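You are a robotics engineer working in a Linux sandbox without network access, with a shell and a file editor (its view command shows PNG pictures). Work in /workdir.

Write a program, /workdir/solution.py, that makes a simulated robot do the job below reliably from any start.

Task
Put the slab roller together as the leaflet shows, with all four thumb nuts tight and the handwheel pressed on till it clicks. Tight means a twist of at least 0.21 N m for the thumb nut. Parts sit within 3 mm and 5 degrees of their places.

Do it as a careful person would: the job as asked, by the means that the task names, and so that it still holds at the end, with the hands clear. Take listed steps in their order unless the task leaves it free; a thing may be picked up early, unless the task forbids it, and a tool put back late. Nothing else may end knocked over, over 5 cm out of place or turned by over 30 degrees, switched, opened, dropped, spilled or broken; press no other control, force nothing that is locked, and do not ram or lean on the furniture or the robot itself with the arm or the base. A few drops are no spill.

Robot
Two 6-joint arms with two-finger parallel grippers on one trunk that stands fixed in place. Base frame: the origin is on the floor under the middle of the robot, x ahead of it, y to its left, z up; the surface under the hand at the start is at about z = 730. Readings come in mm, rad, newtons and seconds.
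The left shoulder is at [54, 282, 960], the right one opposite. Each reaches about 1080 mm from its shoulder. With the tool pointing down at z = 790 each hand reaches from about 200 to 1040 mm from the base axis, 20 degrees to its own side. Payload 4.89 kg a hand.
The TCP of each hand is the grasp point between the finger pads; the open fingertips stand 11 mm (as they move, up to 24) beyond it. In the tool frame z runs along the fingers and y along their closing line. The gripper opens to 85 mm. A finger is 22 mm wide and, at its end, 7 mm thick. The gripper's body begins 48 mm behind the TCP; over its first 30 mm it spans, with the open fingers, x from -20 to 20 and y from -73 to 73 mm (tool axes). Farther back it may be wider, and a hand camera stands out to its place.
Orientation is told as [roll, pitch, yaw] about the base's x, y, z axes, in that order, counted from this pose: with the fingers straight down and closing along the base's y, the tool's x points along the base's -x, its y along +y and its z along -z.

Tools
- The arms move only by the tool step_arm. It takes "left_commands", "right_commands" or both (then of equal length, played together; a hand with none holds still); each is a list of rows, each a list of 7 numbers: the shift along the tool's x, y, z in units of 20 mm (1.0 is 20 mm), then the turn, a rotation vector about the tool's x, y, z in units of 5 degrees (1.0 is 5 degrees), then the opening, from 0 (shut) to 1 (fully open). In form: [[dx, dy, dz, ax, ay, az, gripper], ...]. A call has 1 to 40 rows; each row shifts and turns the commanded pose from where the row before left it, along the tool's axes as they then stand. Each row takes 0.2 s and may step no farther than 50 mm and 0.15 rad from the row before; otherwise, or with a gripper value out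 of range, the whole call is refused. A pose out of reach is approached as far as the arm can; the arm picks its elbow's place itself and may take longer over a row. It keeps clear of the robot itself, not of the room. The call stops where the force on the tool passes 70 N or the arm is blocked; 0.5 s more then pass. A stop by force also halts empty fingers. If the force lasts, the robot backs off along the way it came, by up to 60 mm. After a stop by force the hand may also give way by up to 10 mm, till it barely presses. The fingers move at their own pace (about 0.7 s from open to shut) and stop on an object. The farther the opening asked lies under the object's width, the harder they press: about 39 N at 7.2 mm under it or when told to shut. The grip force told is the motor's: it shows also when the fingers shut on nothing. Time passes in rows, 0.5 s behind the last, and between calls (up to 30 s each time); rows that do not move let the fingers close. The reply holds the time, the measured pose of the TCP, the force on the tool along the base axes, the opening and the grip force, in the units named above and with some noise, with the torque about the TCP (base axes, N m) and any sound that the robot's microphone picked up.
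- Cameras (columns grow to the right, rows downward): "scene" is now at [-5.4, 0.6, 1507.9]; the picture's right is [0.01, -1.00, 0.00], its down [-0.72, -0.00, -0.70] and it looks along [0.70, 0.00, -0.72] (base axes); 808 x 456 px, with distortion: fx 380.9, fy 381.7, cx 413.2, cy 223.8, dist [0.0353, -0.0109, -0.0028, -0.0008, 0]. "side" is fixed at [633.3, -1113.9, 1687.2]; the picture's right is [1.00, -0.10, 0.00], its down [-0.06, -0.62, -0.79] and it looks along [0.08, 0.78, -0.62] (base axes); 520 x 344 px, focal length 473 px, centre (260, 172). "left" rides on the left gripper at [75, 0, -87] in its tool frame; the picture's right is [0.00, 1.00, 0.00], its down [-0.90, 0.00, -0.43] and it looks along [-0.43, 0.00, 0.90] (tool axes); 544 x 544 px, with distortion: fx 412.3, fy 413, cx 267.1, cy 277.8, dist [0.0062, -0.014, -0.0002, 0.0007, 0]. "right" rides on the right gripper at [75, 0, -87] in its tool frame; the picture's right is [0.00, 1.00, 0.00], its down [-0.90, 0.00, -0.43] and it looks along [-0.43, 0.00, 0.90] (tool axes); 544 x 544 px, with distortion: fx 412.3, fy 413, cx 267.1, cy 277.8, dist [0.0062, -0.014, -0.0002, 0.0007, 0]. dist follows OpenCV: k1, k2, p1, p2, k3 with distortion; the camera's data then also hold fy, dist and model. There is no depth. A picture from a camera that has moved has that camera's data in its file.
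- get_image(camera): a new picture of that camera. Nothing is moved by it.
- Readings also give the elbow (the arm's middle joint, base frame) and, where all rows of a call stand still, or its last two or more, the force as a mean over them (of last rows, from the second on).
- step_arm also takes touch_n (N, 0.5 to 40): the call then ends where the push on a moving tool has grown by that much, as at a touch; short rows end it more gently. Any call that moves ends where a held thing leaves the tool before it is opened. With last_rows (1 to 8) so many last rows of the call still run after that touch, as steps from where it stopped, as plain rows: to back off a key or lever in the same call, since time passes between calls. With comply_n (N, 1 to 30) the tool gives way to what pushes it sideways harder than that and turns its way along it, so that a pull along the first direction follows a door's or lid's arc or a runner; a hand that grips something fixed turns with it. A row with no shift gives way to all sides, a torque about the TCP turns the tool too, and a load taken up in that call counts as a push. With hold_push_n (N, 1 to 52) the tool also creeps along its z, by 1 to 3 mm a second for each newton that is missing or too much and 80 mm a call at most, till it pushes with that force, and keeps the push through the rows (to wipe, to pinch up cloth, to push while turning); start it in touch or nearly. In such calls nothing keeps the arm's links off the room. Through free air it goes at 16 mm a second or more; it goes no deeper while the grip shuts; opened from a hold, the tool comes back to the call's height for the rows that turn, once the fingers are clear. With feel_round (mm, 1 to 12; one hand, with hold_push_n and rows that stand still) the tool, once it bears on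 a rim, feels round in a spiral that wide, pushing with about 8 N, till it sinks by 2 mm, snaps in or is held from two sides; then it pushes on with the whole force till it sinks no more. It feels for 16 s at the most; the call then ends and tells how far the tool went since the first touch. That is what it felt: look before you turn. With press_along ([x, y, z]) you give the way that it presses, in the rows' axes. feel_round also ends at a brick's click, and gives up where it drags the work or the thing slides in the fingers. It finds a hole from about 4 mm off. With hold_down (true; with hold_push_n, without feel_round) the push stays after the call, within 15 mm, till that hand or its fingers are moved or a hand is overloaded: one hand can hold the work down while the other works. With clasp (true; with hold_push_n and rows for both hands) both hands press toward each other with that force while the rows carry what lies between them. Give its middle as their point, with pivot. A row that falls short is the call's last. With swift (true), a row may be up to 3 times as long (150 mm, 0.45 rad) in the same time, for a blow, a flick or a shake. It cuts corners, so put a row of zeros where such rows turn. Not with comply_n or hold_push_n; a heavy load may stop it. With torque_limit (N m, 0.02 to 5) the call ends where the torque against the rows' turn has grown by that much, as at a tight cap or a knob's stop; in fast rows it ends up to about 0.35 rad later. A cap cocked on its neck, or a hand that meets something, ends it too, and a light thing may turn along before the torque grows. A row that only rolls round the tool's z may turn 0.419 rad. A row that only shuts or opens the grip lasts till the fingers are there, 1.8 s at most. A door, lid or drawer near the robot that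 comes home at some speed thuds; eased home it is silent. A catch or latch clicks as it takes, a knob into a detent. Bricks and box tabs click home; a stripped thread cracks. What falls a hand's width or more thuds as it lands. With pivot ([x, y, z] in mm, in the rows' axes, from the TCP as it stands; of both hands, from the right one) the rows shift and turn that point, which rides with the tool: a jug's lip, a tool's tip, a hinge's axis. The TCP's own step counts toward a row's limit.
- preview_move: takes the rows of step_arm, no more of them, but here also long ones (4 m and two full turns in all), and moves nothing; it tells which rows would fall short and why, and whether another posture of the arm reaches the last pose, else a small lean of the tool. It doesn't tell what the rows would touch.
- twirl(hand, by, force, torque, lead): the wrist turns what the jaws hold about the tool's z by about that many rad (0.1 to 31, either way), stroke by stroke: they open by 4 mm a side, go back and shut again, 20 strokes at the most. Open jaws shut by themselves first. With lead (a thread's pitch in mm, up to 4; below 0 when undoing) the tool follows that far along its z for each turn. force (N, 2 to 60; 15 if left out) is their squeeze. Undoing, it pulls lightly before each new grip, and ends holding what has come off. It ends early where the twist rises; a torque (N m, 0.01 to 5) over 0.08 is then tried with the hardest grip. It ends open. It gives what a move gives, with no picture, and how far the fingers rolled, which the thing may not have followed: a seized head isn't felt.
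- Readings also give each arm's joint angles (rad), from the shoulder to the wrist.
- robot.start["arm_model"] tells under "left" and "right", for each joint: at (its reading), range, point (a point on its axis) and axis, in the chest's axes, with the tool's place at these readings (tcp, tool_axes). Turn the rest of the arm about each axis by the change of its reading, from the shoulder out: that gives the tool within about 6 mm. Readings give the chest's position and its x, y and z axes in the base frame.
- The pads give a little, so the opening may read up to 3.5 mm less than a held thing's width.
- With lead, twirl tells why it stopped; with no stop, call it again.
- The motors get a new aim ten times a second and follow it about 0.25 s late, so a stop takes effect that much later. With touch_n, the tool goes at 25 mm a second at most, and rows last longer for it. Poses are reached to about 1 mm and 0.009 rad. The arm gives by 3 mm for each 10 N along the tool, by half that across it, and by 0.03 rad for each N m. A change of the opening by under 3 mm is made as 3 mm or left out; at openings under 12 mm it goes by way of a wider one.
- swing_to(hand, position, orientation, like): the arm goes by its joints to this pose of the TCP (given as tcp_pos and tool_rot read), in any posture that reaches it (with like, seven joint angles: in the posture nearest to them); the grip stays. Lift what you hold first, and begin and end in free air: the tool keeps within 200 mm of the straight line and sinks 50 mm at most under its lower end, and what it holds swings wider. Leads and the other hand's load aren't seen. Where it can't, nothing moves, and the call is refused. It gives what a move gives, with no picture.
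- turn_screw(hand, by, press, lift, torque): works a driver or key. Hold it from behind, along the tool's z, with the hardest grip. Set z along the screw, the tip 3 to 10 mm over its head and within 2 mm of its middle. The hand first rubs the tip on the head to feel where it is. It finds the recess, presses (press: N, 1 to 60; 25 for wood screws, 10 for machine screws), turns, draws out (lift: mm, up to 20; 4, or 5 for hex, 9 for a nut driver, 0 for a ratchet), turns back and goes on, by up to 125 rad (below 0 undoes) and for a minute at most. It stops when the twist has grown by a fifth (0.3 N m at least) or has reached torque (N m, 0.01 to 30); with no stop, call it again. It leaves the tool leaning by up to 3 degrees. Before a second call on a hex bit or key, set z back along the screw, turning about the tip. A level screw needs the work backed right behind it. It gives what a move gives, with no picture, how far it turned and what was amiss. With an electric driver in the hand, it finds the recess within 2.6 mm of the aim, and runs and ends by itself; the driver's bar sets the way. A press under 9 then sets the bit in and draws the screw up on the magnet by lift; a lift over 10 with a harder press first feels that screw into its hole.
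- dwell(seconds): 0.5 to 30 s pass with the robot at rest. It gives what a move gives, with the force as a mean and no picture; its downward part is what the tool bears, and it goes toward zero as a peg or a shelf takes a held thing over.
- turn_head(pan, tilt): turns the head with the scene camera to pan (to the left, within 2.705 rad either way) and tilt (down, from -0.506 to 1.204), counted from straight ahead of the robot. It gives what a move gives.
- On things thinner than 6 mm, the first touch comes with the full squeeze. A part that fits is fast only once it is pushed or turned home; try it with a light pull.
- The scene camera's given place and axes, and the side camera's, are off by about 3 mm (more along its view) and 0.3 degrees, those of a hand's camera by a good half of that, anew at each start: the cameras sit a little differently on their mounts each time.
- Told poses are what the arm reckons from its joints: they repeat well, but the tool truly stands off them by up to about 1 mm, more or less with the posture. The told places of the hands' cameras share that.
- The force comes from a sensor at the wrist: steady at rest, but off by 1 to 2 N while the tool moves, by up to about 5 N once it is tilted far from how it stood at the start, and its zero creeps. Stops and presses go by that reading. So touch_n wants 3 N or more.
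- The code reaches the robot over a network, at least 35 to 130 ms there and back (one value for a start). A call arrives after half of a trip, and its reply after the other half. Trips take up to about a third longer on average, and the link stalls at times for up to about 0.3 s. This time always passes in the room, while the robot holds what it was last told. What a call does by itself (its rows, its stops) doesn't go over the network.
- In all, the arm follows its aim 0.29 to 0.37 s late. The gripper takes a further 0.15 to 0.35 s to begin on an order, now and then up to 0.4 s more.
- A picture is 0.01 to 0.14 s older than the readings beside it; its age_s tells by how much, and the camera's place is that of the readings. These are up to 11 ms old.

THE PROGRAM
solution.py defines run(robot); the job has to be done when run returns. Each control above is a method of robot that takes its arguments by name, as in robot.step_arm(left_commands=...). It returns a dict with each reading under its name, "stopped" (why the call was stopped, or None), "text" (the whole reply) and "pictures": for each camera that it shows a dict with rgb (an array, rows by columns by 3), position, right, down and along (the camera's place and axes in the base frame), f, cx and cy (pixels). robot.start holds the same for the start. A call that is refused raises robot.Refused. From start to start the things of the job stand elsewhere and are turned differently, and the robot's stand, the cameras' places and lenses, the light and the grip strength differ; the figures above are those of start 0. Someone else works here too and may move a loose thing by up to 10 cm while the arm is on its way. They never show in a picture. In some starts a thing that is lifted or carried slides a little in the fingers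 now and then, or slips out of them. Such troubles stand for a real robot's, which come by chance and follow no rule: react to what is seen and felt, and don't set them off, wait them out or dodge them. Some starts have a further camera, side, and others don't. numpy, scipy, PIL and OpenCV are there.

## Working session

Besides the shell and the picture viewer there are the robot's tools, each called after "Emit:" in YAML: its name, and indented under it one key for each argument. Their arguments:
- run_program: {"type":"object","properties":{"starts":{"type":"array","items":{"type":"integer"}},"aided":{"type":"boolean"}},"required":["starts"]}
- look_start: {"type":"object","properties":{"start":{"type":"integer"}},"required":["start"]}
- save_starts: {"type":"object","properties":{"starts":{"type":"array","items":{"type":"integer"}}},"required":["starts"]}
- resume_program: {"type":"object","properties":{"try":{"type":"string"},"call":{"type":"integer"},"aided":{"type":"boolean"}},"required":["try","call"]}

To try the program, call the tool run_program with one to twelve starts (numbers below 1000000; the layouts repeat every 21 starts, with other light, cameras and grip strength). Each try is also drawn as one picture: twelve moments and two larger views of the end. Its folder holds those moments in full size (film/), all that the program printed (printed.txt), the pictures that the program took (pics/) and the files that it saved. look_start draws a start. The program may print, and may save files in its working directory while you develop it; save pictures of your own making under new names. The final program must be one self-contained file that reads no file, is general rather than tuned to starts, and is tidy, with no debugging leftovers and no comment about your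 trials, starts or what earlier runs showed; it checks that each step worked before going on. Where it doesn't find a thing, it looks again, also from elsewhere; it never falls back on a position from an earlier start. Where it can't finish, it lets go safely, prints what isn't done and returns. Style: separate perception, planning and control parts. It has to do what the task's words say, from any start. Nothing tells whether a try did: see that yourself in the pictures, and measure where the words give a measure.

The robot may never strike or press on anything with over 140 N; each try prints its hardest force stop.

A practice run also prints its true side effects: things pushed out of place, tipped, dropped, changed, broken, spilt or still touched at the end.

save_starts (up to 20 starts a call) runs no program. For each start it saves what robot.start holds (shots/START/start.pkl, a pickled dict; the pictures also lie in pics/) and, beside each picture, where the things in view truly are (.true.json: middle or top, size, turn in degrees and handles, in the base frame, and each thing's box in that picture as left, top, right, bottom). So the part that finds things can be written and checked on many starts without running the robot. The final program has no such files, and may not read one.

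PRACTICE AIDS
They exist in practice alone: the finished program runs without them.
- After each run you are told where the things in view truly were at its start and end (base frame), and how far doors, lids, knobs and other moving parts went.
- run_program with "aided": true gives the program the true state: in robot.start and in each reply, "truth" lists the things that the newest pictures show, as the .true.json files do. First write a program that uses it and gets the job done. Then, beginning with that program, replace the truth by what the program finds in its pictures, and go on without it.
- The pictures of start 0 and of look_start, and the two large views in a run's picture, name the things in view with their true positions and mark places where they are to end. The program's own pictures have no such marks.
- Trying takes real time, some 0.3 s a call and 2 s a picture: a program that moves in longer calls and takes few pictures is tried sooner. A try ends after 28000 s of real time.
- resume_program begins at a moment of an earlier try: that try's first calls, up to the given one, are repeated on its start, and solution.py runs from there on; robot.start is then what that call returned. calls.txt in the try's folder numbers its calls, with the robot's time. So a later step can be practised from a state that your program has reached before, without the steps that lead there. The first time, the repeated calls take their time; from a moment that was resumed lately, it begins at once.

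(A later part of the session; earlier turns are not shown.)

```bash
cd /workdir && cat src/a_geometry.py src/b_kit.py
```

```text
import collections
import functools
import itertools
import math

import cv2
import numpy as np
from scipy.spatial import cKDTree
from scipy.spatial.transform import Rotation

# =====================================================================================
# Geometry.  Lengths are in mm, angles in rad; a pose is a 4 x 4 matrix.
# =====================================================================================

X, Y, Z = np.eye(3)
TOOL_DOWN = np.diag([-1.0, 1.0, -1.0])


def vec(*values):
    return np.array(values, float)


def unit(v):
    return v / max(np.linalg.norm(v), 1e-9)


def turn(rotvec):
    return cv2.Rodrigues(np.array(rotvec, float))[0]


def turn_of(R):
    return Rotation.from_matrix(R).as_rotvec()


def pose(p=(0, 0, 0), R=None):
    T = np.eye(4)
    T[:3, 3] = p
    if R is not None:
        T[:3, :3] = R
    return T


def inverse(T):
    return pose(-T[:3, :3].T @ T[:3, 3], T[:3, :3].T)


def apply(T, points):
    return np.asarray(points, float) @ T[:3, :3].T + T[:3, 3]


def shifted(T, by):
    return pose(T[:3, 3] + by, T[:3, :3])


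def turned(T, rotvec, about=None):
    """T turned about a point (its own origin if none is given), by a vector in the outer frame."""
    about = T[:3, 3] if about is None else about
    R = turn(rotvec)
    return pose(about + R @ (T[:3, 3] - about), R @ T[:3, :3])


def swing(a, b):
    """The least rotation vector that takes direction a to direction b."""
    axis = np.cross(unit(a), unit(b))
    angle = math.atan2(np.linalg.norm(axis), unit(a) @ unit(b))
    if np.linalg.norm(axis) < 1e-9:
        axis = np.cross(a, X if abs(unit(a)[0]) < 0.9 else Y)
    return unit(axis) * angle


def gap(A, B):
    """Distance and angle between two poses."""
    return np.linalg.norm(A[:3, 3] - B[:3, 3]), np.linalg.norm(turn_of(A[:3, :3].T @ B[:3, :3]))


def wrap(angle, period=2 * math.pi):
    return (angle + period / 2) % period - period / 2


def heading(v):
    return math.atan2(v[1], v[0])


def levelled(T):
    return pose(T[:3, 3], turn(Z * heading(T[:3, 0])))


def tool_pose(p, yaw=0.0, lean=0.0):
    """The tool pointing down; a positive lean swings the fingers away from the camera's side."""
    return pose(p, turn(Z * yaw) @ turn(-Y * lean) @ TOOL_DOWN)


class Shape:
    """A thing as boxes and rods (which hide and block) and as edges (which show in pictures)."""

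    SPACING = 3.0

    def __init__(self):
        self.boxes, self.rods, self.outlined = [], [], []
        self.points, self.tangents = np.zeros((0, 3)), np.zeros((0, 3))

    def _add(self, points, tangents):
        self.points = np.vstack([self.points, points])
        self.tangents = np.vstack([self.tangents, np.broadcast_to(tangents, points.shape)])

    def line(self, a, b):
        a, b = vec(*a), vec(*b)
        length = np.linalg.norm(b - a)
        n = max(1, int(length / self.SPACING - 0.6))
        self._add(a + np.outer(np.arange(1, n + 1) / (n + 1), b - a), (b - a) / length)

    def ring(self, centre, axis, radius, start=0.0, end=2 * math.pi):
        n = max(4, int((end - start) * max(3.3, radius / self.SPACING) + 0.3))
        a = start + (end - start) * (np.arange(n) + 0.5) / n
        u, v = np.eye(3)[(axis + 1) % 3], np.eye(3)[(axis + 2) % 3]
        self._add(vec(*centre) + radius * (np.outer(np.cos(a), u) + np.outer(np.sin(a), v)),
                  np.outer(-np.sin(a), u) + np.outer(np.cos(a), v))

    def box(self, lo, hi, edges=True):
        lo, hi = np.minimum(vec(*lo), vec(*hi)), np.maximum(vec(*lo), vec(*hi))
        self.boxes.append((lo, hi))
        if edges:
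            for axis, ends in itertools.product(range(3), itertools.product((lo, hi), repeat=2)):
                a = lo.copy()
                for other, end in zip(((axis + 1) % 3, (axis + 2) % 3), ends):
                    a[other] = end[other]
                b = a.copy()
                b[axis] = hi[axis]
                self.line(a, b)

    def rod(self, start, axis, length, radius, sides=True, ends=(0, 1)):
        rod = (vec(*start), axis, length, radius)
        self.rods.append(rod)
        if sides:
            self.outlined.append(rod)
        for end in ends:
            self.ring(rod[0] + np.eye(3)[axis] * length * end, axis, radius)

    def edges(self, eye):
        """Points on the edges and their directions, with the rods' outlines as seen from eye."""
        points, tangents = [self.points], [self.tangents]
        for start, axis, length, radius in self.outlined:
            along = np.eye(3)[axis]
            out = eye - start - along * (eye - start)[axis]
            distance = np.linalg.norm(out)
            if distance > radius * 1.05:
                n = max(1, int(length / self.SPACING - 0.6))
                line = start + np.outer(np.arange(1, n + 1) / (n + 1) * length, along)
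                c = radius / distance
                for side in (-1, 1):
                    points.append(line + c * (c * out + side * math.sqrt(1 - c * c) * np.cross(along, out)))
                    tangents.append(np.tile(along, (n, 1)))
        return np.vstack(points), np.vstack(tangents)

    def spans(self):
        """The middles and the half sizes of the boxes, by axis."""
        lo, hi = np.array(self.boxes, np.float32).reshape(-1, 2, 3).transpose(1, 2, 0)[..., None]
        return (lo + hi) / 2, (hi - lo) / 2

    def bundles(self):
        """The rods along each axis: the axes (their own last), their middles, half lengths and radii."""
        bundles = []
        for axis in {rod[1] for rod in self.rods}:
            order = [axis - 2, axis - 1, axis]
            rows = np.array([[*(start + np.eye(3)[axis] * length / 2)[order], length / 2, radius]
                             for start, along, length, radius in self.rods if along == axis], np.float32).T[..., None]
            bundles.append((order, rows[:3], rows[3], rows[4]))
        return bundles

    def corners(self):
        return np.vstack(self.hulls() or [self.points])

    def bounds(self):
        return self.corners.min(0), self.corners.max(0)

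    def hides(self, eye, points, grow=-0.3):
        """Which points lie behind or within the shape, seen from eye (all in the shape's frame)."""
        ray, q = (eye - points).T.astype(np.float32)[:, None], points.T.astype(np.float32)[:, None]
        ray = np.where(np.abs(ray) < 1e-6, np.float32(1e-6), ray)
        middles, halves = self.spans
        passing, within = (middles - q) / ray, (halves + grow) / np.abs(ray)
        crossings = [((passing - within).max(0), (passing + within).min(0))]
        for order, middles, halves, radii in self.bundles:
            p, d = q[order] - middles, ray[order]
            passing, within = -p[2] / d[2], (halves + grow) / np.abs(d[2])
            dd = d[0] ** 2 + d[1] ** 2
            nearest = -(p[0] * d[0] + p[1] * d[1]) / dd
            root = ((radii + grow) ** 2 - (p[0] * d[1] - p[1] * d[0]) ** 2 / dd) / dd
            half = np.sqrt(np.maximum(root, 0))
            crossings.append((np.maximum(passing - within, nearest - half), np.minimum(passing + within, nearest + half)))
        return np.vstack([np.maximum(enter, 0) < np.minimum(leave, 1) for enter, leave in crossings]).any(0)

    def distance(self, points):
        """Distance of points from the shape, below zero within it."""
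        q = points.T.astype(np.float32)[:, None]
        outside = [np.abs(q - self.spans[0]) - self.spans[1]]
        for order, middles, halves, radii in self.bundles:
            p = q[order] - middles
            outside.append(np.array([np.hypot(p[0], p[1]) - radii, np.abs(p[2]) - halves]))
        return np.vstack([np.sqrt((np.maximum(d, 0) ** 2).sum(0)) + np.minimum(d.max(0), 0) for d in outside]).min(0)

    def hulls(self):
        """For each box and rod, points whose convex hull it is."""
        hulls = [np.array(list(itertools.product(*zip(lo, hi)))) for lo, hi in self.boxes]
        a = np.linspace(0, 2 * math.pi, 12, endpoint=False)
        for start, axis, length, radius in self.rods:
            u, v = np.eye(3)[(axis + 1) % 3], np.eye(3)[(axis + 2) % 3]
            circle = start + 1.03 * radius * (np.outer(np.cos(a), u) + np.outer(np.sin(a), v))
            hulls.append(np.vstack([circle, circle + np.eye(3)[axis] * length]))
        return hulls

    @functools.lru_cache(None)
    def skin(self, spacing):
        """Points spread over the surfaces of the boxes and rods."""
        points = []
        for lo, hi in self.boxes:
            axes = [np.linspace(a, b, max(2, math.ceil((b - a) / spacing) + 1)) for a, b in zip(lo, hi)]
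            grid = np.stack(np.meshgrid(*axes), -1).reshape(-1, 3)
            points.append(grid[(np.isclose(grid, lo) | np.isclose(grid, hi)).any(1)])
        for start, axis, length, radius in self.rods:
            a = np.linspace(0, 2 * math.pi, max(6, math.ceil(2 * math.pi * radius / spacing)), endpoint=False)
            u, v = np.eye(3)[(axis + 1) % 3], np.eye(3)[(axis + 2) % 3]
            circle = start + radius * (np.outer(np.cos(a), u) + np.outer(np.sin(a), v))
            for s in np.linspace(0, length, max(2, math.ceil(length / spacing) + 1)):
                points.append(circle + np.eye(3)[axis] * s)
        return np.vstack(points)


# =====================================================================================
# The kit.  The base's frame has its origin in the middle of the plate's top, x away from
# the orange strip and y to the left.  In its seat each part's axes lie along the base's.
# =====================================================================================

PLATE_X, PLATE_Y, PLATE_THICK = 128.7, 114.7, 14.0
STUD_X, STUD_Y, STUD_TOP, STUD_RADIUS = 36.0, 92.0, 139.0, 4.0
HOLE_RADIUS, GROOVE, PIN = 4.7, 6.5, 11.0
LOWER_HIGH, GAP_HIGH, CAP_HIGH = 32.0, 51.0, 39.7
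TOWER_TOP = LOWER_HIGH + GAP_HIGH + CAP_HIGH
NOTCH_X, NOTCH_FLOOR = (56.0, 100.0), 36.0
SHAFT_END, THREAD_PITCH, KNURL_MIDDLE = 144.0, 1.25, 2.5
WHEEL_RADIUS, HUB_RADIUS, HUB_FACE = 54.6, 12.8, 18.1
BOARD_THICK = 12.0
LEAFLET_WIDE, LEAFLET_HIGH, LEAFLET_LEAN = 420.0, 305.0, math.radians(31)
NOMINAL_TABLE = 730.0
SIGNS = (-1, 1)


def base_shape():
    s = Shape()
    s.box((-PLATE_X, -PLATE_Y, -PLATE_THICK), (PLATE_X, PLATE_Y, 0), edges=False)
    s.line((9 - PLATE_X, -110, 0), (9 - PLATE_X, 110, 0))
    steps = [42.0] + [x + side * 4.7 for x in NOTCH_X for side in SIGNS] + [114.0]
    heights = [46.0, NOTCH_FLOOR, 46.0, NOTCH_FLOOR, 46.0]
    for a in SIGNS:
        s.line((a * PLATE_X, -PLATE_Y, 0), (a * PLATE_X, PLATE_Y, 0))
        s.line((-PLATE_X, a * PLATE_Y, 0), (PLATE_X, a * PLATE_Y, 0))
        for b in SIGNS:
            s.rod((a * STUD_X, b * STUD_Y, 0), 2, STUD_TOP - 1, STUD_RADIUS, ends=())
            s.ring((a * STUD_X, b * STUD_Y, STUD_TOP), 2, STUD_RADIUS - 1)
            inner, outer = b * 63.1, b * 72.9
            for x0, x1, z in zip(steps, steps[1:], heights):
                s.box((a * x0, inner, 0), (a * x1, outer, z), edges=False)
                for y in (inner, outer):
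                    s.line((a * x0, y, z), (a * x1, y, z))
            for x in steps:
                s.line((a * x, inner, heights[0]), (a * x, outer, heights[0]))
                for y in (inner, outer):
                    s.line((a * x, y, 0 if x in (steps[0], steps[-1]) else NOTCH_FLOOR), (a * x, y, heights[0]))
    return s


def block_shape(high, grooved, pin=False):
    """A bearing block; grooved tells the faces with a groove (1 the top, -1 the underside)."""
    s, h = Shape(), high / 2
    s.box((-50, -11, -h), (50, 11, h), edges=False)
    for a, face in itertools.product(SIGNS, SIGNS):
        stop = GROOVE if face in grooved else 0.0
        s.ring((a * STUD_X, 0, face * h), 2, HOLE_RADIUS)
        s.line((a * 50, -11, face * h), (a * 50, 11, face * h))
        s.line((a * 50, face * 11, -h), (a * 50, face * 11, h))
        for b in SIGNS:
            s.line((a * 50, b * 11, face * h), (a * stop, b * 11, face * h))
        if face in grooved:
            s.line((a * stop, -11, face * h), (a * stop, 11, face * h))
            s.ring((0, a * 11, face * h), 1, GROOVE - 0.1, face * math.pi / 2, (face + 2) * math.pi / 2)
    if pin:
        s.rod((0, 0, h), 2, PIN - 1, 4.0, ends=())
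    return s


def roller_shape(radius, half, shaft, left, right):
    s = Shape()
    s.rod((0, -half, 0), 1, 2 * half, radius)
    s.rod((0, half, 0), 1, left - half, shaft, ends=(1,))
    s.rod((0, -right, 0), 1, right - half, shaft, ends=(0,))
    return s


def guard_shape():
    s = Shape()
    s.box((-12, -103, -6), (12, 103, 6))
    for a, face in itertools.product(SIGNS, SIGNS):
        s.ring((0, a * STUD_Y, face * 6), 2, HOLE_RADIUS)
    return s


def nut_shape():
    s = Shape()
    s.rod((0, 0, -3), 2, 11, 13.7)
    s.rod((0, 0, -8), 2, 5, 7.8, ends=(0,))
    for face in SIGNS:
        s.ring((0, 0, face * 8), 2, 4.2)
    return s


def wheel_shape():
    s = Shape()
    for a in np.linspace(0, 2 * math.pi, 40, endpoint=False):
        s.rod((49.7 * math.cos(a), -5.5, 49.7 * math.sin(a)), 1, 11, 4.6, sides=False, ends=())
    for side in SIGNS:
        s.ring((0, side * 5.8, 0), 1, WHEEL_RADIUS - 1)
        s.ring((0, side * 5.5, 0), 1, 44.8)
    s.outlined += [(vec(0, y, 0), 1, 2.0, WHEEL_RADIUS) for y in np.linspace(-4, 2, 9)]
    s.outlined += [(vec(0, y, 0), 1, 2.0, HUB_RADIUS) for y in np.linspace(7, 14, 6)]
    s.rod((0, -6, 0), 1, HUB_FACE + 6, HUB_RADIUS, sides=False, ends=(1,))
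    s.ring((0, HUB_FACE, 0), 1, 6.3)
    return s


def slab(lo, hi):
    s = Shape()
    s.box(lo, hi)
    return s


def half_turns(*axes):
    return [np.eye(3)] + [turn(axis * math.pi) for axis in axes]


def chocks(x, y):
    s = Shape()
    for a, b in itertools.product(SIGNS, SIGNS):
        s.box((a * (x - 7), b * y - 5, 0), (a * x, b * y + 5, 5))
    return s


class Kind:
    """A kind of part.

    flips are the turns that leave it as it was, and spin is the axis it is round about, if any.
    rests are the ways it can lie on a flat top: the usual one, then those ever farther from it.
    A pinch is a point between two faces, the direction across them, their distance and a cost;
    bites tell how far the fingertips may reach past that point.  From entry mm before its seat
    on, the part may touch the machine, and it slides on freely until proud mm are left.  drops are
    the heights from which it finds its seat by itself.  stand is what holds it on the board at first.
    """

    def __init__(self, name, shape, colour, seats, flips, rests, pinches, bites, entry, proud=0.0, drops=(0,),
                 spin=None, stand=None):
        self.name, self.shape, self.colour, self.spin, self.stand = name, shape, colour, spin, stand
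        self.seats, self.entry, self.proud, self.drops = [pose(seat) for seat in seats], entry, proud, drops
        self.flips, self.pinches, self.bites = flips, pinches, bites
        self.rests = [turn(rest) for rest in rests]
        self.skin = shape.skin(4.0)
        self.reach = np.linalg.norm(self.skin, axis=1).max()

    def alike(self, T):
        """The poses that look the same as T."""
        spins = [np.eye(3)] if self.spin is None else [turn(np.eye(3)[self.spin] * a * math.pi / 12) for a in range(24)]
        return [T @ pose(R=flip @ spin) for flip in self.flips for spin in spins]

    def turns(self):
        """All ways in which the part may be turned when it has come to rest, a few mm apart."""
        axis = np.eye(3)[np.ptp(self.skin, axis=0).argmax() if self.spin is None else self.spin]
        count = int(2 * math.pi / min(12 / self.reach, 0.22) ** 2)
        ways = [turn(Z * i * 2.39996) @ turn(Y * math.acos(1 - (i + 0.5) / count)) @ Z
                for i in range(count * (2 if len(self.flips) == 1 else 1))]
        turns = [turn(swing(axis, way)) @ turn(axis * roll * math.pi / 9)
                 for way in ways for roll in range(9 if self.spin is None else 1)]
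        return [R for R in turns if self.height(R) < 68]

    def height(self, R):
        """How far the middle stands over the lowest point."""
        return -(self.skin @ R[2]).min()

    def rest_of(self, T):
        """Which of the rests a pose is, or None if it leans."""
        for index, rest in enumerate(self.rests):
            for flip in self.flips:
                up, wanted = (T[:3, :3] @ flip)[2], rest[2]
                if (up @ wanted > 0.985 if self.spin is None else abs(math.asin(np.clip(up[self.spin], -1, 1))
                                                                      - math.asin(wanted[self.spin])) < 0.17):
                    return index
        return None

    def nearest(self, T, like):
        """Of the poses that look the same as T, the one that is turned least from like."""
        options = [T[:3, :3] @ flip for flip in self.flips]
        if self.spin is not None:
            options = [turn(swing(like[:3, self.spin], R[:, self.spin])) @ like[:3, :3] for R in options]
        return pose(T[:3, 3], max(options, key=lambda R: np.trace(like[:3, :3].T @ R)))


def block_kind(name, colour, high, below, grooved, drops, pin=False):
    flips = half_turns(X, Y, Z) if len(grooved) == 2 else half_turns(Z)
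    rests = [0 * X, Y * math.pi / 2, X * math.pi / 2] + ([] if pin or len(grooved) == 2 else [X * math.pi])
    pinches = [(vec(x, 0, z), Y, 22.0, abs(x) / 20) for x in (0, -5, 5, -10, 10, -22, 22, -38, 38)
               for z in (high / 2 - 10, 10 - high / 2)]
    pinches += [(vec(x, y, 0), Z, high, 1.0) for x in (-22, 22, -38, 38) for y in (-2, 2)]
    return Kind(name, block_shape(high, grooved, pin), colour, [(0, b * STUD_Y, below + high / 2) for b in SIGNS],
                flips, rests, pinches, (10, 4), STUD_TOP - below, drops=drops)


def roller_kind(name, colour, radius, half, shaft, ends, seats, bites, stand, drops=(0,)):
    return Kind(name, roller_shape(radius, half, shaft, *ends), colour, seats,
                half_turns(Z) if ends[0] == ends[1] else half_turns(), [0 * X],
                [(vec(0, y, 0), X, 2 * radius, abs(y) / 15) for y in (0, -15, 15, -32, 32)], bites, radius + 6,
                drops=drops, spin=1, stand=stand)


BASE_SHAPE = base_shape()
STRIP_SHAPE = slab((-PLATE_X - 2, -PLATE_Y, -PLATE_THICK), (11 - PLATE_X, PLATE_Y, 1))
LEAFLET_SHAPE = slab((0, -LEAFLET_WIDE / 2, 0), (4, LEAFLET_WIDE / 2, LEAFLET_HIGH))
LOWER = block_kind("lower bearing block", "dark", LOWER_HIGH, 0.0, (1,), (12, 17, 22, 27, 32))
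GAP = block_kind("gap block", "orange", GAP_HIGH, LOWER_HIGH, (1, -1), (0, 6, 12))
CAP = block_kind("bearing cap", "blue", CAP_HIGH, LOWER_HIGH + GAP_HIGH, (-1,), (0,), pin=True)
PLAIN = roller_kind("plain roller", "pale", 22.5, 79.1, 6.0, (103.2, 103.2), [(0, 0, LOWER_HIGH)], (14, 8),
                    chocks(22, 55))
DRIVEN = roller_kind("driven roller", "yellow", 22.5, 79.1, 6.0, (103.2, SHAFT_END), [(0, 0, LOWER_HIGH + GAP_HIGH)],
                     (14, 8), chocks(22, 55))
FEED = roller_kind("feed roller", "pale", 12.9, 60.0, 4.0, (73.8, 73.8),
                   [(a * x, 0, NOTCH_FLOOR + 4) for x in NOTCH_X for a in SIGNS], (7, 4.5), chocks(16, 40),
                   drops=(0, 7, 14, 20, 30))
GUARD = Kind("guard bar", guard_shape(), "yellow", [(0, 0, TOWER_TOP + 6)], half_turns(X, Y, Z),
             [0 * X, Y * math.pi / 2],
             [(vec(0, y, 0), axis, wide, abs(y) / 20) for y in (0, -20, 20, -45, 45)
              for axis, wide in ((X, 24.0), (Z, 12.0))], (3, 0), PIN)
NUT = Kind("thumb nut", nut_shape(), "dark", [(a * STUD_X, b * STUD_Y, TOWER_TOP + 8) for b in SIGNS for a in SIGNS],
           half_turns(), [0 * X, X * math.pi / 2, X * math.pi], [(Z * KNURL_MIDDLE, Y, 27.5, 0.0)], (4.5, 1, -2),
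           STUD_TOP - TOWER_TOP, proud=8.0, spin=2)
WHEEL = Kind("handwheel", wheel_shape(), "red", [(0, -SHAFT_END - 1, LOWER_HIGH + GAP_HIGH)], half_turns(),
             [0 * X, X * math.pi / 2, -X * math.pi / 2], [(vec(0, 0, 49), Y, 12.0, 0.0)], (30, 18), 17.0,
             proud=0.5, spin=1, stand=slab((-43, -14, 0), (43, 14, 20)))
STEPS = [LOWER, PLAIN, GAP, DRIVEN, CAP, NUT, FEED, GUARD, WHEEL]


# ---- The hand, in the tool's frame ---------------------------------------------------

FULL_OPENING = 85.0
CAMERA_SLANT = math.radians(25.5)
HAND_CAMERA = pose((75, 0, -87.2), turn(-Y * CAMERA_SLANT) @ turn(Z * math.pi / 2))


def fingertip(opening):
    """How far the fingertips stand beyond the TCP."""
    return math.sqrt(57.0 ** 2 - (opening / 2 - 5.5) ** 2) - 32.3


@functools.lru_cache(None)
def hand_shape(opening, whole=True):
    """The gripper at an opening; without whole, only what its own camera can see of it."""
    s, h, t = Shape(), opening / 2, fingertip(opening)
    knuckle = -66 - 26 * (opening / FULL_OPENING) ** 1.3
    for b in SIGNS:
        s.box((-11, b * h, t - 38), (11, b * (h + 7.5), t), edges=False)
        s.box((-9, b * (h + 7), t - 40), (9, b * (h + 14), t - 5), edges=False)
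        s.box((-14, b * h, t - 54), (14, b * (h + 19), t - 37), edges=False)
        s.box((-14, b * h, t - 55), (14, b * (h + 34), t - 42), edges=False)
        for start, end, wide in (((h + 10, t - 50), (13, -80), 18.5), ((h + 27, t - 51), (62, knuckle + 4), 14.0)):
            for y, z in np.linspace(start, end, 5)[1:]:
                s.box((-wide, b * (y - 7), z - 6), (wide, b * (y + 7), z + 6), edges=False)
    s.box((-20, -26, -62), (20, 26, -47), edges=False)
    s.box((-20, -45, -101), (20, 45, -60), edges=False)
    if whole:
        s.box((-57, -18, -122), (-30, 18, -82), edges=False)
        s.box((64, -14, -116), (100, 14, -81), edges=False)
        s.box((37, -6, -128), (70, 6, -102), edges=False)
        s.rod((0, 0, -290), 2, 190, 39.0, sides=False, ends=())
    return s


def pad_edges():
    """The edges of the wide open finger pads that the hand's own camera sees."""
    s = Shape()
    s.SPACING = 1.0
    for b in SIGNS:
        inner, outer = b * 42.55, b * 49.15
        s.line((11, outer, -25), (11, outer, 8))
        s.line((-11, inner, -25), (-11, inner, 8))
        s.line((8, inner, 11.15), (-8, inner, 11.15))
        s.line((8.7, inner + b, 11.15), (8.7, outer, 11.15))
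    return s
```

```bash
cd /workdir && cat src/c_perception.py
```

```text
# =====================================================================================
# Perception.  Colours tell roughly where a thing is; its edges then tell exactly.
# =====================================================================================

DEGREE = math.pi / 180
RESTING = vec(6, 6, 1.0, 0.4 * DEGREE, 0.4 * DEGREE, 6 * DEGREE)
ANYHOW = vec(6, 6, 6, 12 * DEGREE, 12 * DEGREE, 12 * DEGREE)
IN_HAND = vec(3, 0.4, 2, 0.6 * DEGREE, 3 * DEGREE, 0.6 * DEGREE)
SLIDING = vec(1, 1, 0.4, 1e-4, 1e-4, 0.2 * DEGREE)
STEADY = vec(0.4, 0.4, 0.3, 0.04 * DEGREE, 0.04 * DEGREE, 0.08 * DEGREE)


def ramp(values, low, high):
    return np.clip((values - low) / (high - low), 0, 1)


class Lens:
    """What has been learnt about one camera: how it sits on its mount, its arm's error, its colour cast."""

    def __init__(self):
        self.mount = np.eye(4)
        self.offset = np.zeros(3)
        self.cast = vec(0.05, 0.045)


class View:
    """One picture, freed of distortion, with its camera.  opening is given for a hand's camera."""

    def __init__(self, picture, lens, opening=None):
        self.lens, self.opening = lens, opening
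        self.focal, self.centre = vec(picture["f"], picture.get("fy", picture["f"])), vec(picture["cx"], picture["cy"])
        K = np.array([[self.focal[0], 0, self.centre[0]], [0, self.focal[1], self.centre[1]], [0, 0, 1]])
        rgb = np.ascontiguousarray(picture["rgb"], np.uint8)
        self.size = np.array(rgb.shape[1::-1])
        maps = cv2.initUndistortRectifyMap(K, vec(*picture.get("dist", np.zeros(5))), None, K, rgb.shape[1::-1],
                                           cv2.CV_32FC1)
        self.rgb = cv2.remap(rgb, *maps, cv2.INTER_CUBIC, borderMode=cv2.BORDER_REPLICATE)
        u, _, vt = np.linalg.svd(np.array([picture["right"], picture["down"], picture["along"]], float).T)
        self.told = pose(picture["position"], u @ vt)

    @property
    def T(self):
        return shifted(self.told @ self.lens.mount, self.lens.offset)

    @property
    def tool(self):
        return shifted(self.told @ inverse(HAND_CAMERA), self.lens.offset)

    @property
    def blinds(self):
        return [] if self.opening is None else [(hand_shape(round(self.opening), whole=False), self.tool)]

    def project(self, points):
        """Pixels and depths of points."""
        q = apply(inverse(self.T), points)
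        return q[..., :2] / np.maximum(q[..., 2:], 1.0) * self.focal + self.centre, q[..., 2]

    def shows(self, points, border=4):
        uv, depth = self.project(points)
        return (depth > 25) & (uv > border).all(-1) & (uv < self.size - 1 - border).all(-1)

    def sees(self, points, others):
        """Which points are in the picture and hidden neither by the hand nor by other things."""
        seen, eye = self.shows(points), self.T[:3, 3]
        for things, grow in ((others, -0.3), (self.blinds, 1.0)):
            for shape, T in things:
                if not seen.any():
                    break
                back = inverse(T)
                local, local_eye = apply(back, points[seen]), apply(back, eye)
                if ((np.minimum(local.min(0), local_eye) < shape.bounds[1]).all()
                        and (np.maximum(local.max(0), local_eye) > shape.bounds[0]).all()):
                    seen[seen] = ~shape.hides(local_eye, local, grow)
        return seen

    def read(self, image, points, layers=0):
        """The values of an image, or of a stack of them, at points; those outside of it get its border's."""
        camera = inverse(self.T)
        q = camera[:3, :3].astype(np.float32) @ points.reshape(-1, 3).T.astype(np.float32)
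        q += camera[:3, 3:].astype(np.float32)
        depth = np.maximum(q[2], 1)
        u, v = (np.clip(q[i] / depth * float(self.focal[i]) + float(self.centre[i] + 0.5), 0,
                        int(self.size[i]) - 1).astype(np.int32) for i in range(2))
        return image.take((v * int(self.size[0]) + u).reshape(points.shape[:-1]) + layers * int(self.size.prod()))

    def cover(self, things):
        """The mask of the pixels that things cover."""
        mask = np.zeros(self.rgb.shape[:2], np.uint8)
        for shape, T in things:
            for corners in shape.hulls():
                uv, depth = self.project(apply(T, corners))
                if depth.min() > 10:
                    cv2.fillConvexPoly(mask, cv2.convexHull(np.clip(uv, -9000, 9000).round().astype(np.int32)), 1)
        return cv2.dilate(mask, np.ones((3, 3), np.uint8)) > 0

    def tints(self):
        """Red over green, green over blue (both without the cast) and brightness, as logarithms."""
        q = np.log(cv2.GaussianBlur(self.rgb, (0, 0), 0.9).astype(np.float32) + 4)
        return (q[..., 0] - q[..., 1] - np.float32(self.lens.cast[0]),
                q[..., 1] - q[..., 2] - np.float32(self.lens.cast[1]), np.maximum(np.maximum(q[..., 0], q[..., 1]), q[..., 2]))

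    def learn_cast(self):
        """Take the commonest near-grey in the picture for true grey."""
        rg, gb, bright = (a[::3, ::3] for a in self.tints())
        lit = (bright > math.log(80)) & (bright < math.log(225))
        tints, grey = np.c_[rg[lit], gb[lit]], np.zeros(2)
        for width in (0.1, 0.07, 0.05, 0.03):
            near = tints[np.abs(tints - grey).max(1) < width]
            if len(near) > 300:
                grey = np.median(near, 0)
        self.lens.cast = self.lens.cast + grey

    def colour(self, name):
        """For each pixel, how well it fits a colour, from 0 to 1."""
        rg, gb, bright = self.tints()
        grey = ramp(np.maximum(np.abs(rg) * 1.2, np.abs(gb)), 0.17, 0.08)
        tan = ramp(gb, 0.08, 0.15) * ramp(gb, 0.42, 0.32) * ramp(rg, -0.04, 0.03) * ramp(rg, 0.3, 0.2)
        ground = bright[(np.maximum(grey, tan) > 0.5) & (bright > math.log(65))][::7]
        bright = bright - (np.median(ground) if ground.size > 70 else math.log(130))
        if name == "blue":
            return ramp(rg + gb, -0.1, -0.28)
        if name == "red":
            return ramp(rg, 0.3, 0.55) * ramp(gb - 0.7 * rg, 0.1, -0.1)
        if name == "orange":
            return ramp(rg, 0.2, 0.35) * ramp(gb - 0.7 * rg, -0.1, 0.1)
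        if name == "yellow":
            return ramp(gb, 0.33, 0.5) * ramp(rg - 0.2 * gb, 0.25, 0.12)
        if name == "dark":
            return np.maximum(grey, ramp(bright, -0.9, -1.5) * ramp(np.abs(rg + gb), 0.4, 0.2)) * ramp(bright, 0, -0.6)
        if name == "pale":
            return grey * ramp(bright, -0.75, 0.15)
        return tan

    def edges_across(self, uv, normals, radius):
        """The three clearest edges along each normal: their offsets in pixels and their strengths."""
        def slopes(image, offsets):
            total = 0
            for aside in (-1.5, 0, 1.5):
                at = (uv[:, None] + normals[:, None] * offsets[..., None]
                      + aside * normals[:, None, ::-1] * (-1, 1)).astype(np.float32)
                total = total + cv2.remap(image, at[..., 0], at[..., 1], cv2.INTER_CUBIC,
                                          borderMode=cv2.BORDER_REPLICATE)
            return np.linalg.norm(total[:, 2:] - total[:, :-2], axis=2) / 3

        rows = np.arange(len(uv))[:, None]
        steps = np.arange(-radius - 1, radius + 1.01, 0.5)
        slope = slopes(self.smooth, np.tile(steps, (len(uv), 1)))
        peaks = np.where((slope[:, 1:-1] >= slope[:, :-2]) & (slope[:, 1:-1] > slope[:, 2:]), slope[:, 1:-1], 0)
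        best = np.argsort(-np.minimum(peaks, 20) + 0.02 * np.abs(steps[2:-2]), axis=1)[:, :3]
        offsets, strengths = steps[2:-2][best], peaks[rows, best]
        if radius <= 4:
            # Blur acts on light, not on pixel values, so only there does an edge keep its place.
            fine = np.arange(-2, 2.01, 0.5)
            for k in range(2):
                slope = slopes(self.light, offsets[:, k, None] + fine)
                i = slope[:, 1:-1].argmax(1)[:, None] + 1
                a, b, c = (slope[rows, i + j][:, 0] for j in (-1, 0, 1))
                offsets[:, k] += fine[i[:, 0] + 1] + np.clip(0.25 * (a - c) / np.minimum(a - 2 * b + c, -1e-9),
                                                             -0.25, 0.25)
        return offsets, strengths

    def edge_distances(self):
        """For eight directions, each pixel's distance from the nearest edge that faces about that way."""
        dx, dy = (cv2.Sobel(self.smooth.mean(2), cv2.CV_32F, *order) for order in ((1, 0), (0, 1)))
        edges, facing = cv2.Canny(dx.astype(np.int16), dy.astype(np.int16), 16, 28, L2gradient=True) > 0, np.arctan2(dy, dx)
        return np.array([cv2.distanceTransform(np.uint8(~edges | (np.abs(wrap(facing - k * math.pi / 8, math.pi)) > 0.4)),
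                                               cv2.DIST_L2, 3) for k in range(8)])

    def smooth(self):
        return cv2.GaussianBlur(self.rgb.astype(np.float32), (0, 0), 0.7)

    def light(self):
        return cv2.GaussianBlur((self.rgb.astype(np.float32) / 255) ** 2.1, (0, 0), 0.7)


def visible_edges(view, shape, T, others, on_hand=False):
    """The points on a shape's edges that a view shows, their pixels, and the edges' normals in the picture."""
    local, tangents = shape.edges(apply(inverse(T), view.T[:3, 3]))
    points = apply(T, local)
    uv, depth = view.project(points)
    along = view.project(points + 0.1 * tangents @ T[:3, :3].T)[0] - uv
    length = np.linalg.norm(along, axis=1)
    keep = view.shows(points) if on_hand else view.sees(points, [(shape, T)] + others)
    keep &= length * depth / view.focal[0] > 0.025
    return local[keep], uv[keep], along[keep, ::-1] * (-1, 1) / length[keep, None]


class Outline:
    """The visible edge points of a shape in one view, with the picture's edges near each."""

    def __init__(self, view, shape, T, others, radius, on_hand=False):
        self.view = view
        self.local, self.uv, self.normals = visible_edges(view, shape, T, others, on_hand)
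        if len(self.local):
            self.offsets, strengths = view.edges_across(self.uv, self.normals, radius)
            self.trust = ramp(strengths, 1.5, 9.0)
            self.clear = strengths > 2.5

    def misfits(self, T):
        moved = ((self.view.project(apply(T, self.local))[0] - self.uv) * self.normals).sum(1)
        return self.offsets - moved[:, None]

    def pull(self, T, blur):
        """Each point's misfit, its weight, and its derivatives by the shape's and the camera's pose."""
        misfits = self.misfits(T)
        weights = self.trust * np.exp(-0.5 * (misfits / blur) ** 2)
        total = weights.sum(1)
        misfit = (weights * misfits).sum(1) / (total + 1e-9)
        points, camera = apply(T, self.local), self.view.T
        q = apply(inverse(camera), points)
        g = self.normals * self.view.focal / q[:, 2:]
        g = np.c_[g, -(g * q[:, :2]).sum(1) / q[:, 2]]
        outer = g @ camera[:3, :3].T
        return (misfit, total / (total + 0.25) / max(blur, 1.0) ** 2,
                np.c_[outer, np.cross(points - T[:3, 3], outer)], -np.c_[g, np.cross(q, g)])

    def matched(self, T):
        return (self.clear & (np.abs(self.misfits(T)) < 0.8)).any(1)


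def outlines(views, shape, T, others, radius, on_hand=False):
    found = (Outline(view, shape, T, others, radius, on_hand) for view in views)
    return [outline for outline in found if len(outline.local)]


def nudged(T, step):
    return pose(T[:3, 3] + step[:3], turn(step[3:]) @ T[:3, :3])


def offset_from(T, start):
    return np.r_[T[:3, 3] - start[:3, 3], turn_of(T[:3, :3] @ start[:3, :3].T)]


def fit_pose(views, shape, T, others, leeway, radii=(10, 4, 2), axes=np.eye(3), expected=None):
    """Move a shape till its edges lie on the pictures'.

    leeway is how far it may be from the expected pose (by default T), along and about axes.
    Returns the pose and the share of its visible edge points that found an edge.
    """
    expected = T if expected is None else expected
    both = np.kron(np.eye(2), axes)
    prior = both @ np.diag(leeway ** -2.0) @ both.T
    found = []
    for radius in radii:
        found = outlines(views, shape, T, others, radius)
        for blur in np.geomspace(radius * 0.5, max(radius * 0.15, 0.5), 5):
            H, b = prior.copy(), -prior @ offset_from(T, expected)
            for outline in found:
                misfit, weight, J, _ = outline.pull(T, blur)
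                H += J.T @ (J * weight[:, None])
                b += J.T @ (weight * misfit)
            T = nudged(T, np.linalg.solve(H, b))
    hits = [outline.matched(T) for outline in found]
    return T, sum(h.sum() for h in hits) / max(sum(len(h) for h in hits), 25)


def support(views, shape, T, others, slack=0.3, shifts=np.zeros((1, 3)), on_hand=False):
    """For each shift of a shape, how many of its edge points lie within about slack mm of a like edge."""
    total = 0.0
    for view in views:
        local, _, normals = visible_edges(view, shape, T, others, on_hand)
        facing = np.round(np.arctan2(normals[:, 1], normals[:, 0]) * 8 / math.pi).astype(int) % 8
        misses = view.read(view.edge_distances, apply(T, local) + shifts[:, None], facing)
        width = float(0.5 + slack * view.focal[0] / max(view.project(T[:3, 3])[1], 25.0))
        total = total + (np.exp(-0.5 * (misses / width) ** 2) - 0.35).sum(1)
    return total


def find_mount(views):
    """How far a hand's camera sits off its told place, by the open fingers."""
    views[0].lens.mount, pads = np.eye(4), pad_edges()
    shifts = np.array(list(itertools.product(range(-7, 8), range(-7, 8), range(-12, 13))), float)
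    scores = sum(support([view], pads, view.tool, [], 0.5, -shifts @ view.told[:3, :3].T, True) for view in views)
    return pose(shifts[scores.argmax()])


def fit_mount(views, base, mount):
    """Fit a hand camera's mount and the base's pose together, by the base and the open fingers."""
    lens, pads, start = views[0].lens, pad_edges(), base
    prior = vec(8, 8, 4, 0.3 * DEGREE, 0.3 * DEGREE, 3 * DEGREE, 2, 2, 3, *[0.2 * DEGREE] * 3) ** -2.0
    lens.mount = mount
    for radius in (14, 10, 6, 4, 2, 2):
        found = [(outline, None) for outline in outlines(views, BASE_SHAPE, base, [], radius)]
        for view in views:
            found += [(outline, view.tool) for outline in outlines([view], pads, view.tool, [], min(radius, 4), True)]
        for blur in np.geomspace(radius * 0.5, max(radius * 0.15, 0.5), 4):
            H = np.diag(prior)
            b = -prior * np.r_[offset_from(base, start), offset_from(lens.mount, np.eye(4))]
            for outline, tool in found:
                misfit, weight, J, J_mount = outline.pull(base, blur) if tool is None else outline.pull(tool, min(blur, 2))
                J = np.c_[J * (tool is None), J_mount]
                H += J.T @ (J * weight[:, None])
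                b += J.T @ (weight * misfit)
            step = np.linalg.solve(H, b)
            base, lens.mount = nudged(base, step[:6]), lens.mount @ pose(step[6:9], turn(step[9:]))
    return support(views, BASE_SHAPE, base, [])[0], base, lens.mount


def calibrate(views, rough):
    """Learn how a hand's camera sits on its mount; gives the base's pose as that camera sees it."""
    mount = views[0].lens.mount = find_mount(views)
    starts = [shifted(rough, (*shift, 0)) for shift in itertools.product((0, -7, 7), repeat=2)] + [find_base(views)]
    score, base, views[0].lens.mount = max((fit_mount(views, start, mount) for start in starts if start is not None),
                                           key=lambda option: option[0])
    note("calibrated", round(score), mount[:3, 3], offset_from(views[0].lens.mount, np.eye(4)) * (1, 1, 1, 57, 57, 57))
    return base


def sight_held(view, kind, held, others):
    """A part's pose in the tool's frame, where it may have slid or turned between the pads since it was at held."""
    def fit(start):
        T, share = fit_pose([view], kind.shape, view.tool @ start, others, IN_HAND, (14, 8, 4, 2), view.tool[:3, :3])
        return share, inverse(view.tool) @ T

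    share, best = fit(held)
    note("in hand", kind.name, round(share, 2), offset_from(best, held) * (1, 1, 1, 57, 57, 57))
    if share < 0.6 or gap(best, held)[0] > 1.5 or gap(best, held)[1] > 2 * DEGREE:
        starts = [best] + [pose(shift) @ held for shift in (7 * X, -7 * X, 5 * Z)]
        starts += [pose(R=turn(Y * angle * DEGREE)) @ held for angle in (-18, -8, 8, 18)]
        other_share, other = max(map(fit, starts), key=lambda option: option[0])
        share, best = fit(other if other_share > share + 0.05 else best)
        note("in hand again", round(share, 2), offset_from(best, held) * (1, 1, 1, 57, 57, 57))
    return best if share > 0.4 else held


class Stencil:
    """One colour in several views, without the pixels that things of that colour cover or that others hide."""

    def __init__(self, views, colour, alike=(), hiding=()):
        self.maps = {}
        for view in views:
            values = view.colour(colour)
            free = ~view.cover(list(alike) + view.blinds) & (~view.cover(hiding) | (values > 0.5))
            free[[0, -1]], free[:, [0, -1]] = False, False
            self.maps[view] = (free * (values + 1j)).astype(np.complex64)

    def share(self, points):
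        """The mean colour at each set of points, less where few of them show."""
        total = sum(view.read(values, points).mean(-1) for view, values in self.maps.items())
        return total.real / (total.imag + 0.1)

    def scorer(self, kind, near):
        """A function that tells how well a part at poses near one fills the colour and ends with it."""
        inside, outside = probes(kind)
        around = {}
        for view in best_views(self.maps, near[:3, 3]):
            eye = apply(inverse(near), view.T[:3, 3])
            around[view] = outside[~kind.shape.hides(eye, 2 * outside - eye, 2.5)][:48]

        def score(places, turns):
            within = without = 0
            for view, points in around.items():
                seen = view.read(self.maps[view], places[:, None] + np.vstack([inside, points]) @ turns.swapaxes(1, 2))
                within, without = within + seen[:, :len(inside)].mean(1), without + seen[:, len(inside):].mean(1)
            return within.real / (within.imag + 0.1) - 0.8 * (without.real + 0.04) / (without.imag + 0.1)

        return score


def best_views(views, point):
    """The few views that show a place from nearest."""
    showing = [view for view in views if view.shows(point, -20)] or list(views)[:1]
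    return sorted(showing, key=lambda view: np.linalg.norm(view.T[:3, 3] - point))[:3]


def spread_out(points, count):
    """So many of the points, each as far as can be from those before it."""
    chosen, distance = [], np.linalg.norm(points, axis=1)
    for _ in range(count):
        chosen.append(points[distance.argmax()])
        away = np.linalg.norm(points - chosen[-1], axis=1)
        distance = np.minimum(distance, away) if len(chosen) > 1 else away
    return np.array(chosen)


@functools.lru_cache(None)
def probes(kind):
    """Points just within a part's coloured body and points a little outside of it."""
    body = Shape()
    body.boxes, body.rods = kind.shape.boxes[:1], kind.shape.rods if kind is WHEEL else kind.shape.rods[:1]
    if body.boxes:
        body.rods = []
    skin, rim = body.skin(8.0), 4.5
    points = np.random.default_rng(0).uniform(skin.min(0) - 2 * rim, skin.max(0) + 2 * rim, (20000, 3))
    depth = body.distance(points)
    return (spread_out(points[(depth < -1.0) & (depth > -4.0)], 56),
            spread_out(points[(depth > rim) & (depth < 1.5 * rim)], 160))


def search(stencil, kind, spots, rests):
    """Poses, the likeliest first, at which a part that rests on one of the spots (a grid) fits the colour."""
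    step = np.linalg.norm(spots[1, 0, :2] - spots[0, 0, :2])
    along, radius, found = heading(spots[1, 0] - spots[0, 0]), int(kind.reach / step) + 5, []
    for rest in rests:
        middles = spots + Z * kind.height(rest)
        colour = stencil.share(middles[:, :, None]).astype(np.float32)
        upright = kind.spin is not None and abs(rest[2, kind.spin]) > 0.99
        yaws = [0.0] if upright else np.arange(0, math.pi, np.clip(7.0 / kind.reach, 0.09, 0.5))
        scores = []
        for yaw in yaws:
            inside = np.zeros((2 * radius + 1,) * 2, np.uint8)
            cells = (probes(kind)[0] @ (turn(Z * yaw) @ rest).T)[:, 1::-1] / step + radius
            cv2.fillConvexPoly(inside, cv2.convexHull(cells.round().astype(np.int32)), 1)
            outside = cv2.dilate(inside, disc(4)) - cv2.dilate(inside, disc(2))
            scores.append(cv2.filter2D(colour, -1, inside / inside.sum() - 0.7 * outside / outside.sum(),
                                       borderType=cv2.BORDER_CONSTANT))
        best, which = np.max(scores, 0), np.argmax(scores, 0)
        for cell in zip(*np.nonzero((best > 0.2) & (best == cv2.dilate(best, disc(3))))):
            found.append((best[cell], pose(middles[cell], turn(Z * (along + yaws[which[cell]])) @ rest)))
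    return [T for _, T in sorted(found, key=lambda option: -option[0])]


def shake(score, T, leeway, axes=np.eye(3)):
    """The best score of the poses within a leeway, and that pose."""
    random, spread, mean = np.random.default_rng(0), leeway.copy(), np.zeros(6)
    for _ in range(7):
        steps = random.normal(mean, spread, (160, 6))
        turns = Rotation.from_rotvec(steps[:, 3:] @ axes.T).as_matrix() @ T[:3, :3]
        scores = score(T[:3, 3] + steps[:, :3] @ axes.T, turns)
        best = steps[np.argsort(0.002 * ((steps / leeway) ** 2).sum(1) - scores)[:16]]
        mean, spread = best.mean(0), 0.7 * best.std(0) + 0.3 * spread
    return np.median(scores), nudged(T, np.r_[axes @ mean[:3], axes @ mean[3:]])


def fit_part(views, kind, T, others, leeway, radii=(7, 4, 2)):
    """As fit_pose, for a part; it is turned round or over where that clearly explains more edges."""
    T, share = fit_pose(views, kind.shape, T, others, leeway, radii)
    middle = pose(Z * KNURL_MIDDLE * (kind is NUT))
    options = [T @ middle @ pose(R=flip) @ inverse(middle) for flip in half_turns(X, Z)]
    scores = [support(views, kind.shape, option, others, 0.7)[0] for option in options]
    if max(scores) > scores[0] + 2.8:
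        return fit_pose(views, kind.shape, options[np.argmax(scores)], others, leeway, radii)
    return T, share


def likeliest(views, kind, turns, places_for, slack):
    """For each turn R, the pose at one of places_for(R) that explains most edges; the best come first."""
    options = []
    for R in turns:
        places = places_for(R)
        if len(places):
            T = pose(places.mean(0), R)
            scores = support(views, kind.shape, T, [], slack, places - T[:3, 3])
            options.append((scores.max(), pose(places[scores.argmax()], R)))
    return [T for _, T in sorted(options, key=lambda option: -option[0])]


def tumble(views, kind, places_for, others, slack, leeway):
    """The pose of a part that may be turned any way, or None; places_for(R) tells where it may then be."""
    fitted = [fit_pose(views, kind.shape, T, others, leeway, (3 + 2 * round(slack), 4, 2))[0]
              for T in likeliest(views, kind, kind.turns, places_for, slack)[:14]]
    return max(fitted, key=lambda T: support(views, kind.shape, T, others), default=None)


def grid(low, high, z, step):
    """Points over a level rectangle, by x and y."""
    x, y = np.meshgrid(*[np.arange(a, b + 1e-6, step) for a, b in zip(low, high)], indexing="ij")
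    return np.stack([x, y, np.full(x.shape, z)], -1)


def disc(radius):
    return cv2.getStructuringElement(cv2.MORPH_ELLIPSE, (2 * radius + 1,) * 2)


def find_base(views):
    """The base's pose from afar, or None."""
    cells = grid((250, -700), (1150, 700), NOMINAL_TABLE + BOARD_THICK + PLATE_THICK, 3)
    blue = (Stencil(views, "blue").share(cells[:, :, None]) > 0.45).astype(np.uint8)
    blue = cv2.morphologyEx(cv2.morphologyEx(blue, cv2.MORPH_CLOSE, disc(4)), cv2.MORPH_OPEN, disc(15))
    count, labels = cv2.connectedComponents(blue)
    orange = Stencil(views, "orange")
    strip = np.c_[np.full(20, 3 - PLATE_X), np.linspace(-100, 100, 20), np.zeros(20)]
    best, best_score = None, 0.9
    for label in range(1, count):
        middle, size, angle = cv2.minAreaRect(cells[labels == label][:, :2].astype(np.float32))
        if abs(size[0] + size[1] - 2 * (PLATE_X + PLATE_Y)) > 70:
            continue
        for quarter in range(4):
            T = pose((*middle, cells[0, 0, 2]), turn(Z * (angle * DEGREE + quarter * math.pi / 2)))
            T, share = fit_pose(views, BASE_SHAPE, T, [], RESTING * (1, 1, 2, 0.5, 0.5, 0.5), (4, 3, 2))
            score = share + orange.share(apply(T, strip)[None])[0]
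            if score > best_score:
                best, best_score = T, score
    return best


def find_board(overview, views, base, others):
    """The corners of the wooden board's top in the base's frame: (low x, low y), (high x, high y)."""
    cells = grid((-260, -620), (260, 620), -PLATE_THICK, 4)
    wood = Stencil([overview], "tan").share(apply(base, cells)[:, :, None]) > 0.45
    wood = cv2.morphologyEx(wood.astype(np.uint8), cv2.MORPH_OPEN, disc(1))
    wood[(np.abs(cells[..., 0]) < PLATE_X + 20) & (np.abs(cells[..., 1]) < PLATE_Y + 20)] = 1
    wood = cv2.morphologyEx(wood, cv2.MORPH_CLOSE, np.ones((1, 31), np.uint8))
    labels = cv2.connectedComponents(wood, connectivity=4)[1]
    wood = labels == labels[len(labels) // 2, labels.shape[1] // 2]
    corners = np.zeros((2, 2))
    for axis, along in enumerate((cells[:, 0, 0], cells[0, :, 1])):
        counts = wood.sum(1 - axis)
        corners[:, axis] = along[np.flatnonzero(counts > 0.35 * counts.max())[[0, -1]]]
    for end, axis in itertools.product(range(2), range(2)):
        ends = np.c_[corners, [-PLATE_THICK] * 2]
        ends[:, axis] = corners[end, axis]
        side = Shape()
        side.line(*ends)
        leeway = np.where(np.arange(6) == axis, 6.0, 1e-4)
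        T, share = fit_pose(views, side, base, others, leeway, (10, 4, 2), base[:3, :3])
        if share > 0.4:
            corners[end, axis] += (inverse(base) @ T)[axis, 3]
    return corners


def find_leaflet(overview, views, base, board):
    """The pose of the leaflet that stands behind the board, or None: a busy card in plain surroundings."""
    bright = overview.tints()[2]
    busy = ramp(cv2.GaussianBlur(np.abs(bright - cv2.GaussianBlur(bright, (0, 0), 2.5)), (0, 0), 2.5), 0.03, 0.08)

    def busy_around(T, shifts, out):
        wide, along = LEAFLET_WIDE / 2 + out, np.linspace(0.1, 0.9, 8)[:, None]
        corners = np.array([(0, -wide, -out), (0, wide, -out), (0, wide, LEAFLET_HIGH + out), (0, -wide, LEAFLET_HIGH + out)])
        rim = np.vstack([a + (b - a) * along for a, b in zip(corners, np.roll(corners, 1, 0))])
        return overview.read(busy, apply(T, rim) + shifts[:, None]).mean(1)

    spots = grid((board[1, 0] + 20, board[0, 1] + 100), board[1] + (320, 100), -PLATE_THICK - BOARD_THICK, 8)
    spots, options = apply(base, spots.reshape(-1, 3)), []
    for yaw in np.arange(-42, 43, 3) * DEGREE:
        T = pose(spots.mean(0), base[:3, :3] @ turn(Z * yaw) @ turn(Y * LEAFLET_LEAN))
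        scores = busy_around(T, spots - T[:3, 3], -30) - busy_around(T, spots - T[:3, 3], 45)
        likely = np.argsort(-scores)[:300]
        scores = scores[likely] + support([overview], LEAFLET_SHAPE, T, [], 5.0, spots[likely] - T[:3, 3]) / 250
        options.append((scores.max(), pose(spots[likely[scores.argmax()]], T[:3, :3])))
    views, leeway = [overview] + views, vec(10, 10, 0.5, 1e-4, DEGREE, 3 * DEGREE)
    fitted = [fit_pose(views, LEAFLET_SHAPE, T, [], leeway, (8, 4, 2))[0]
              for score, T in sorted(options, key=lambda option: -option[0])[:6] if score > 0.6]
    note("leaflet", round(max(option[0] for option in options), 2), [support(views, LEAFLET_SHAPE, T, [], 3.0).round() for T in fitted])
    return max(fitted, key=lambda T: support(views, LEAFLET_SHAPE, T, [], 3.0), default=None)
```

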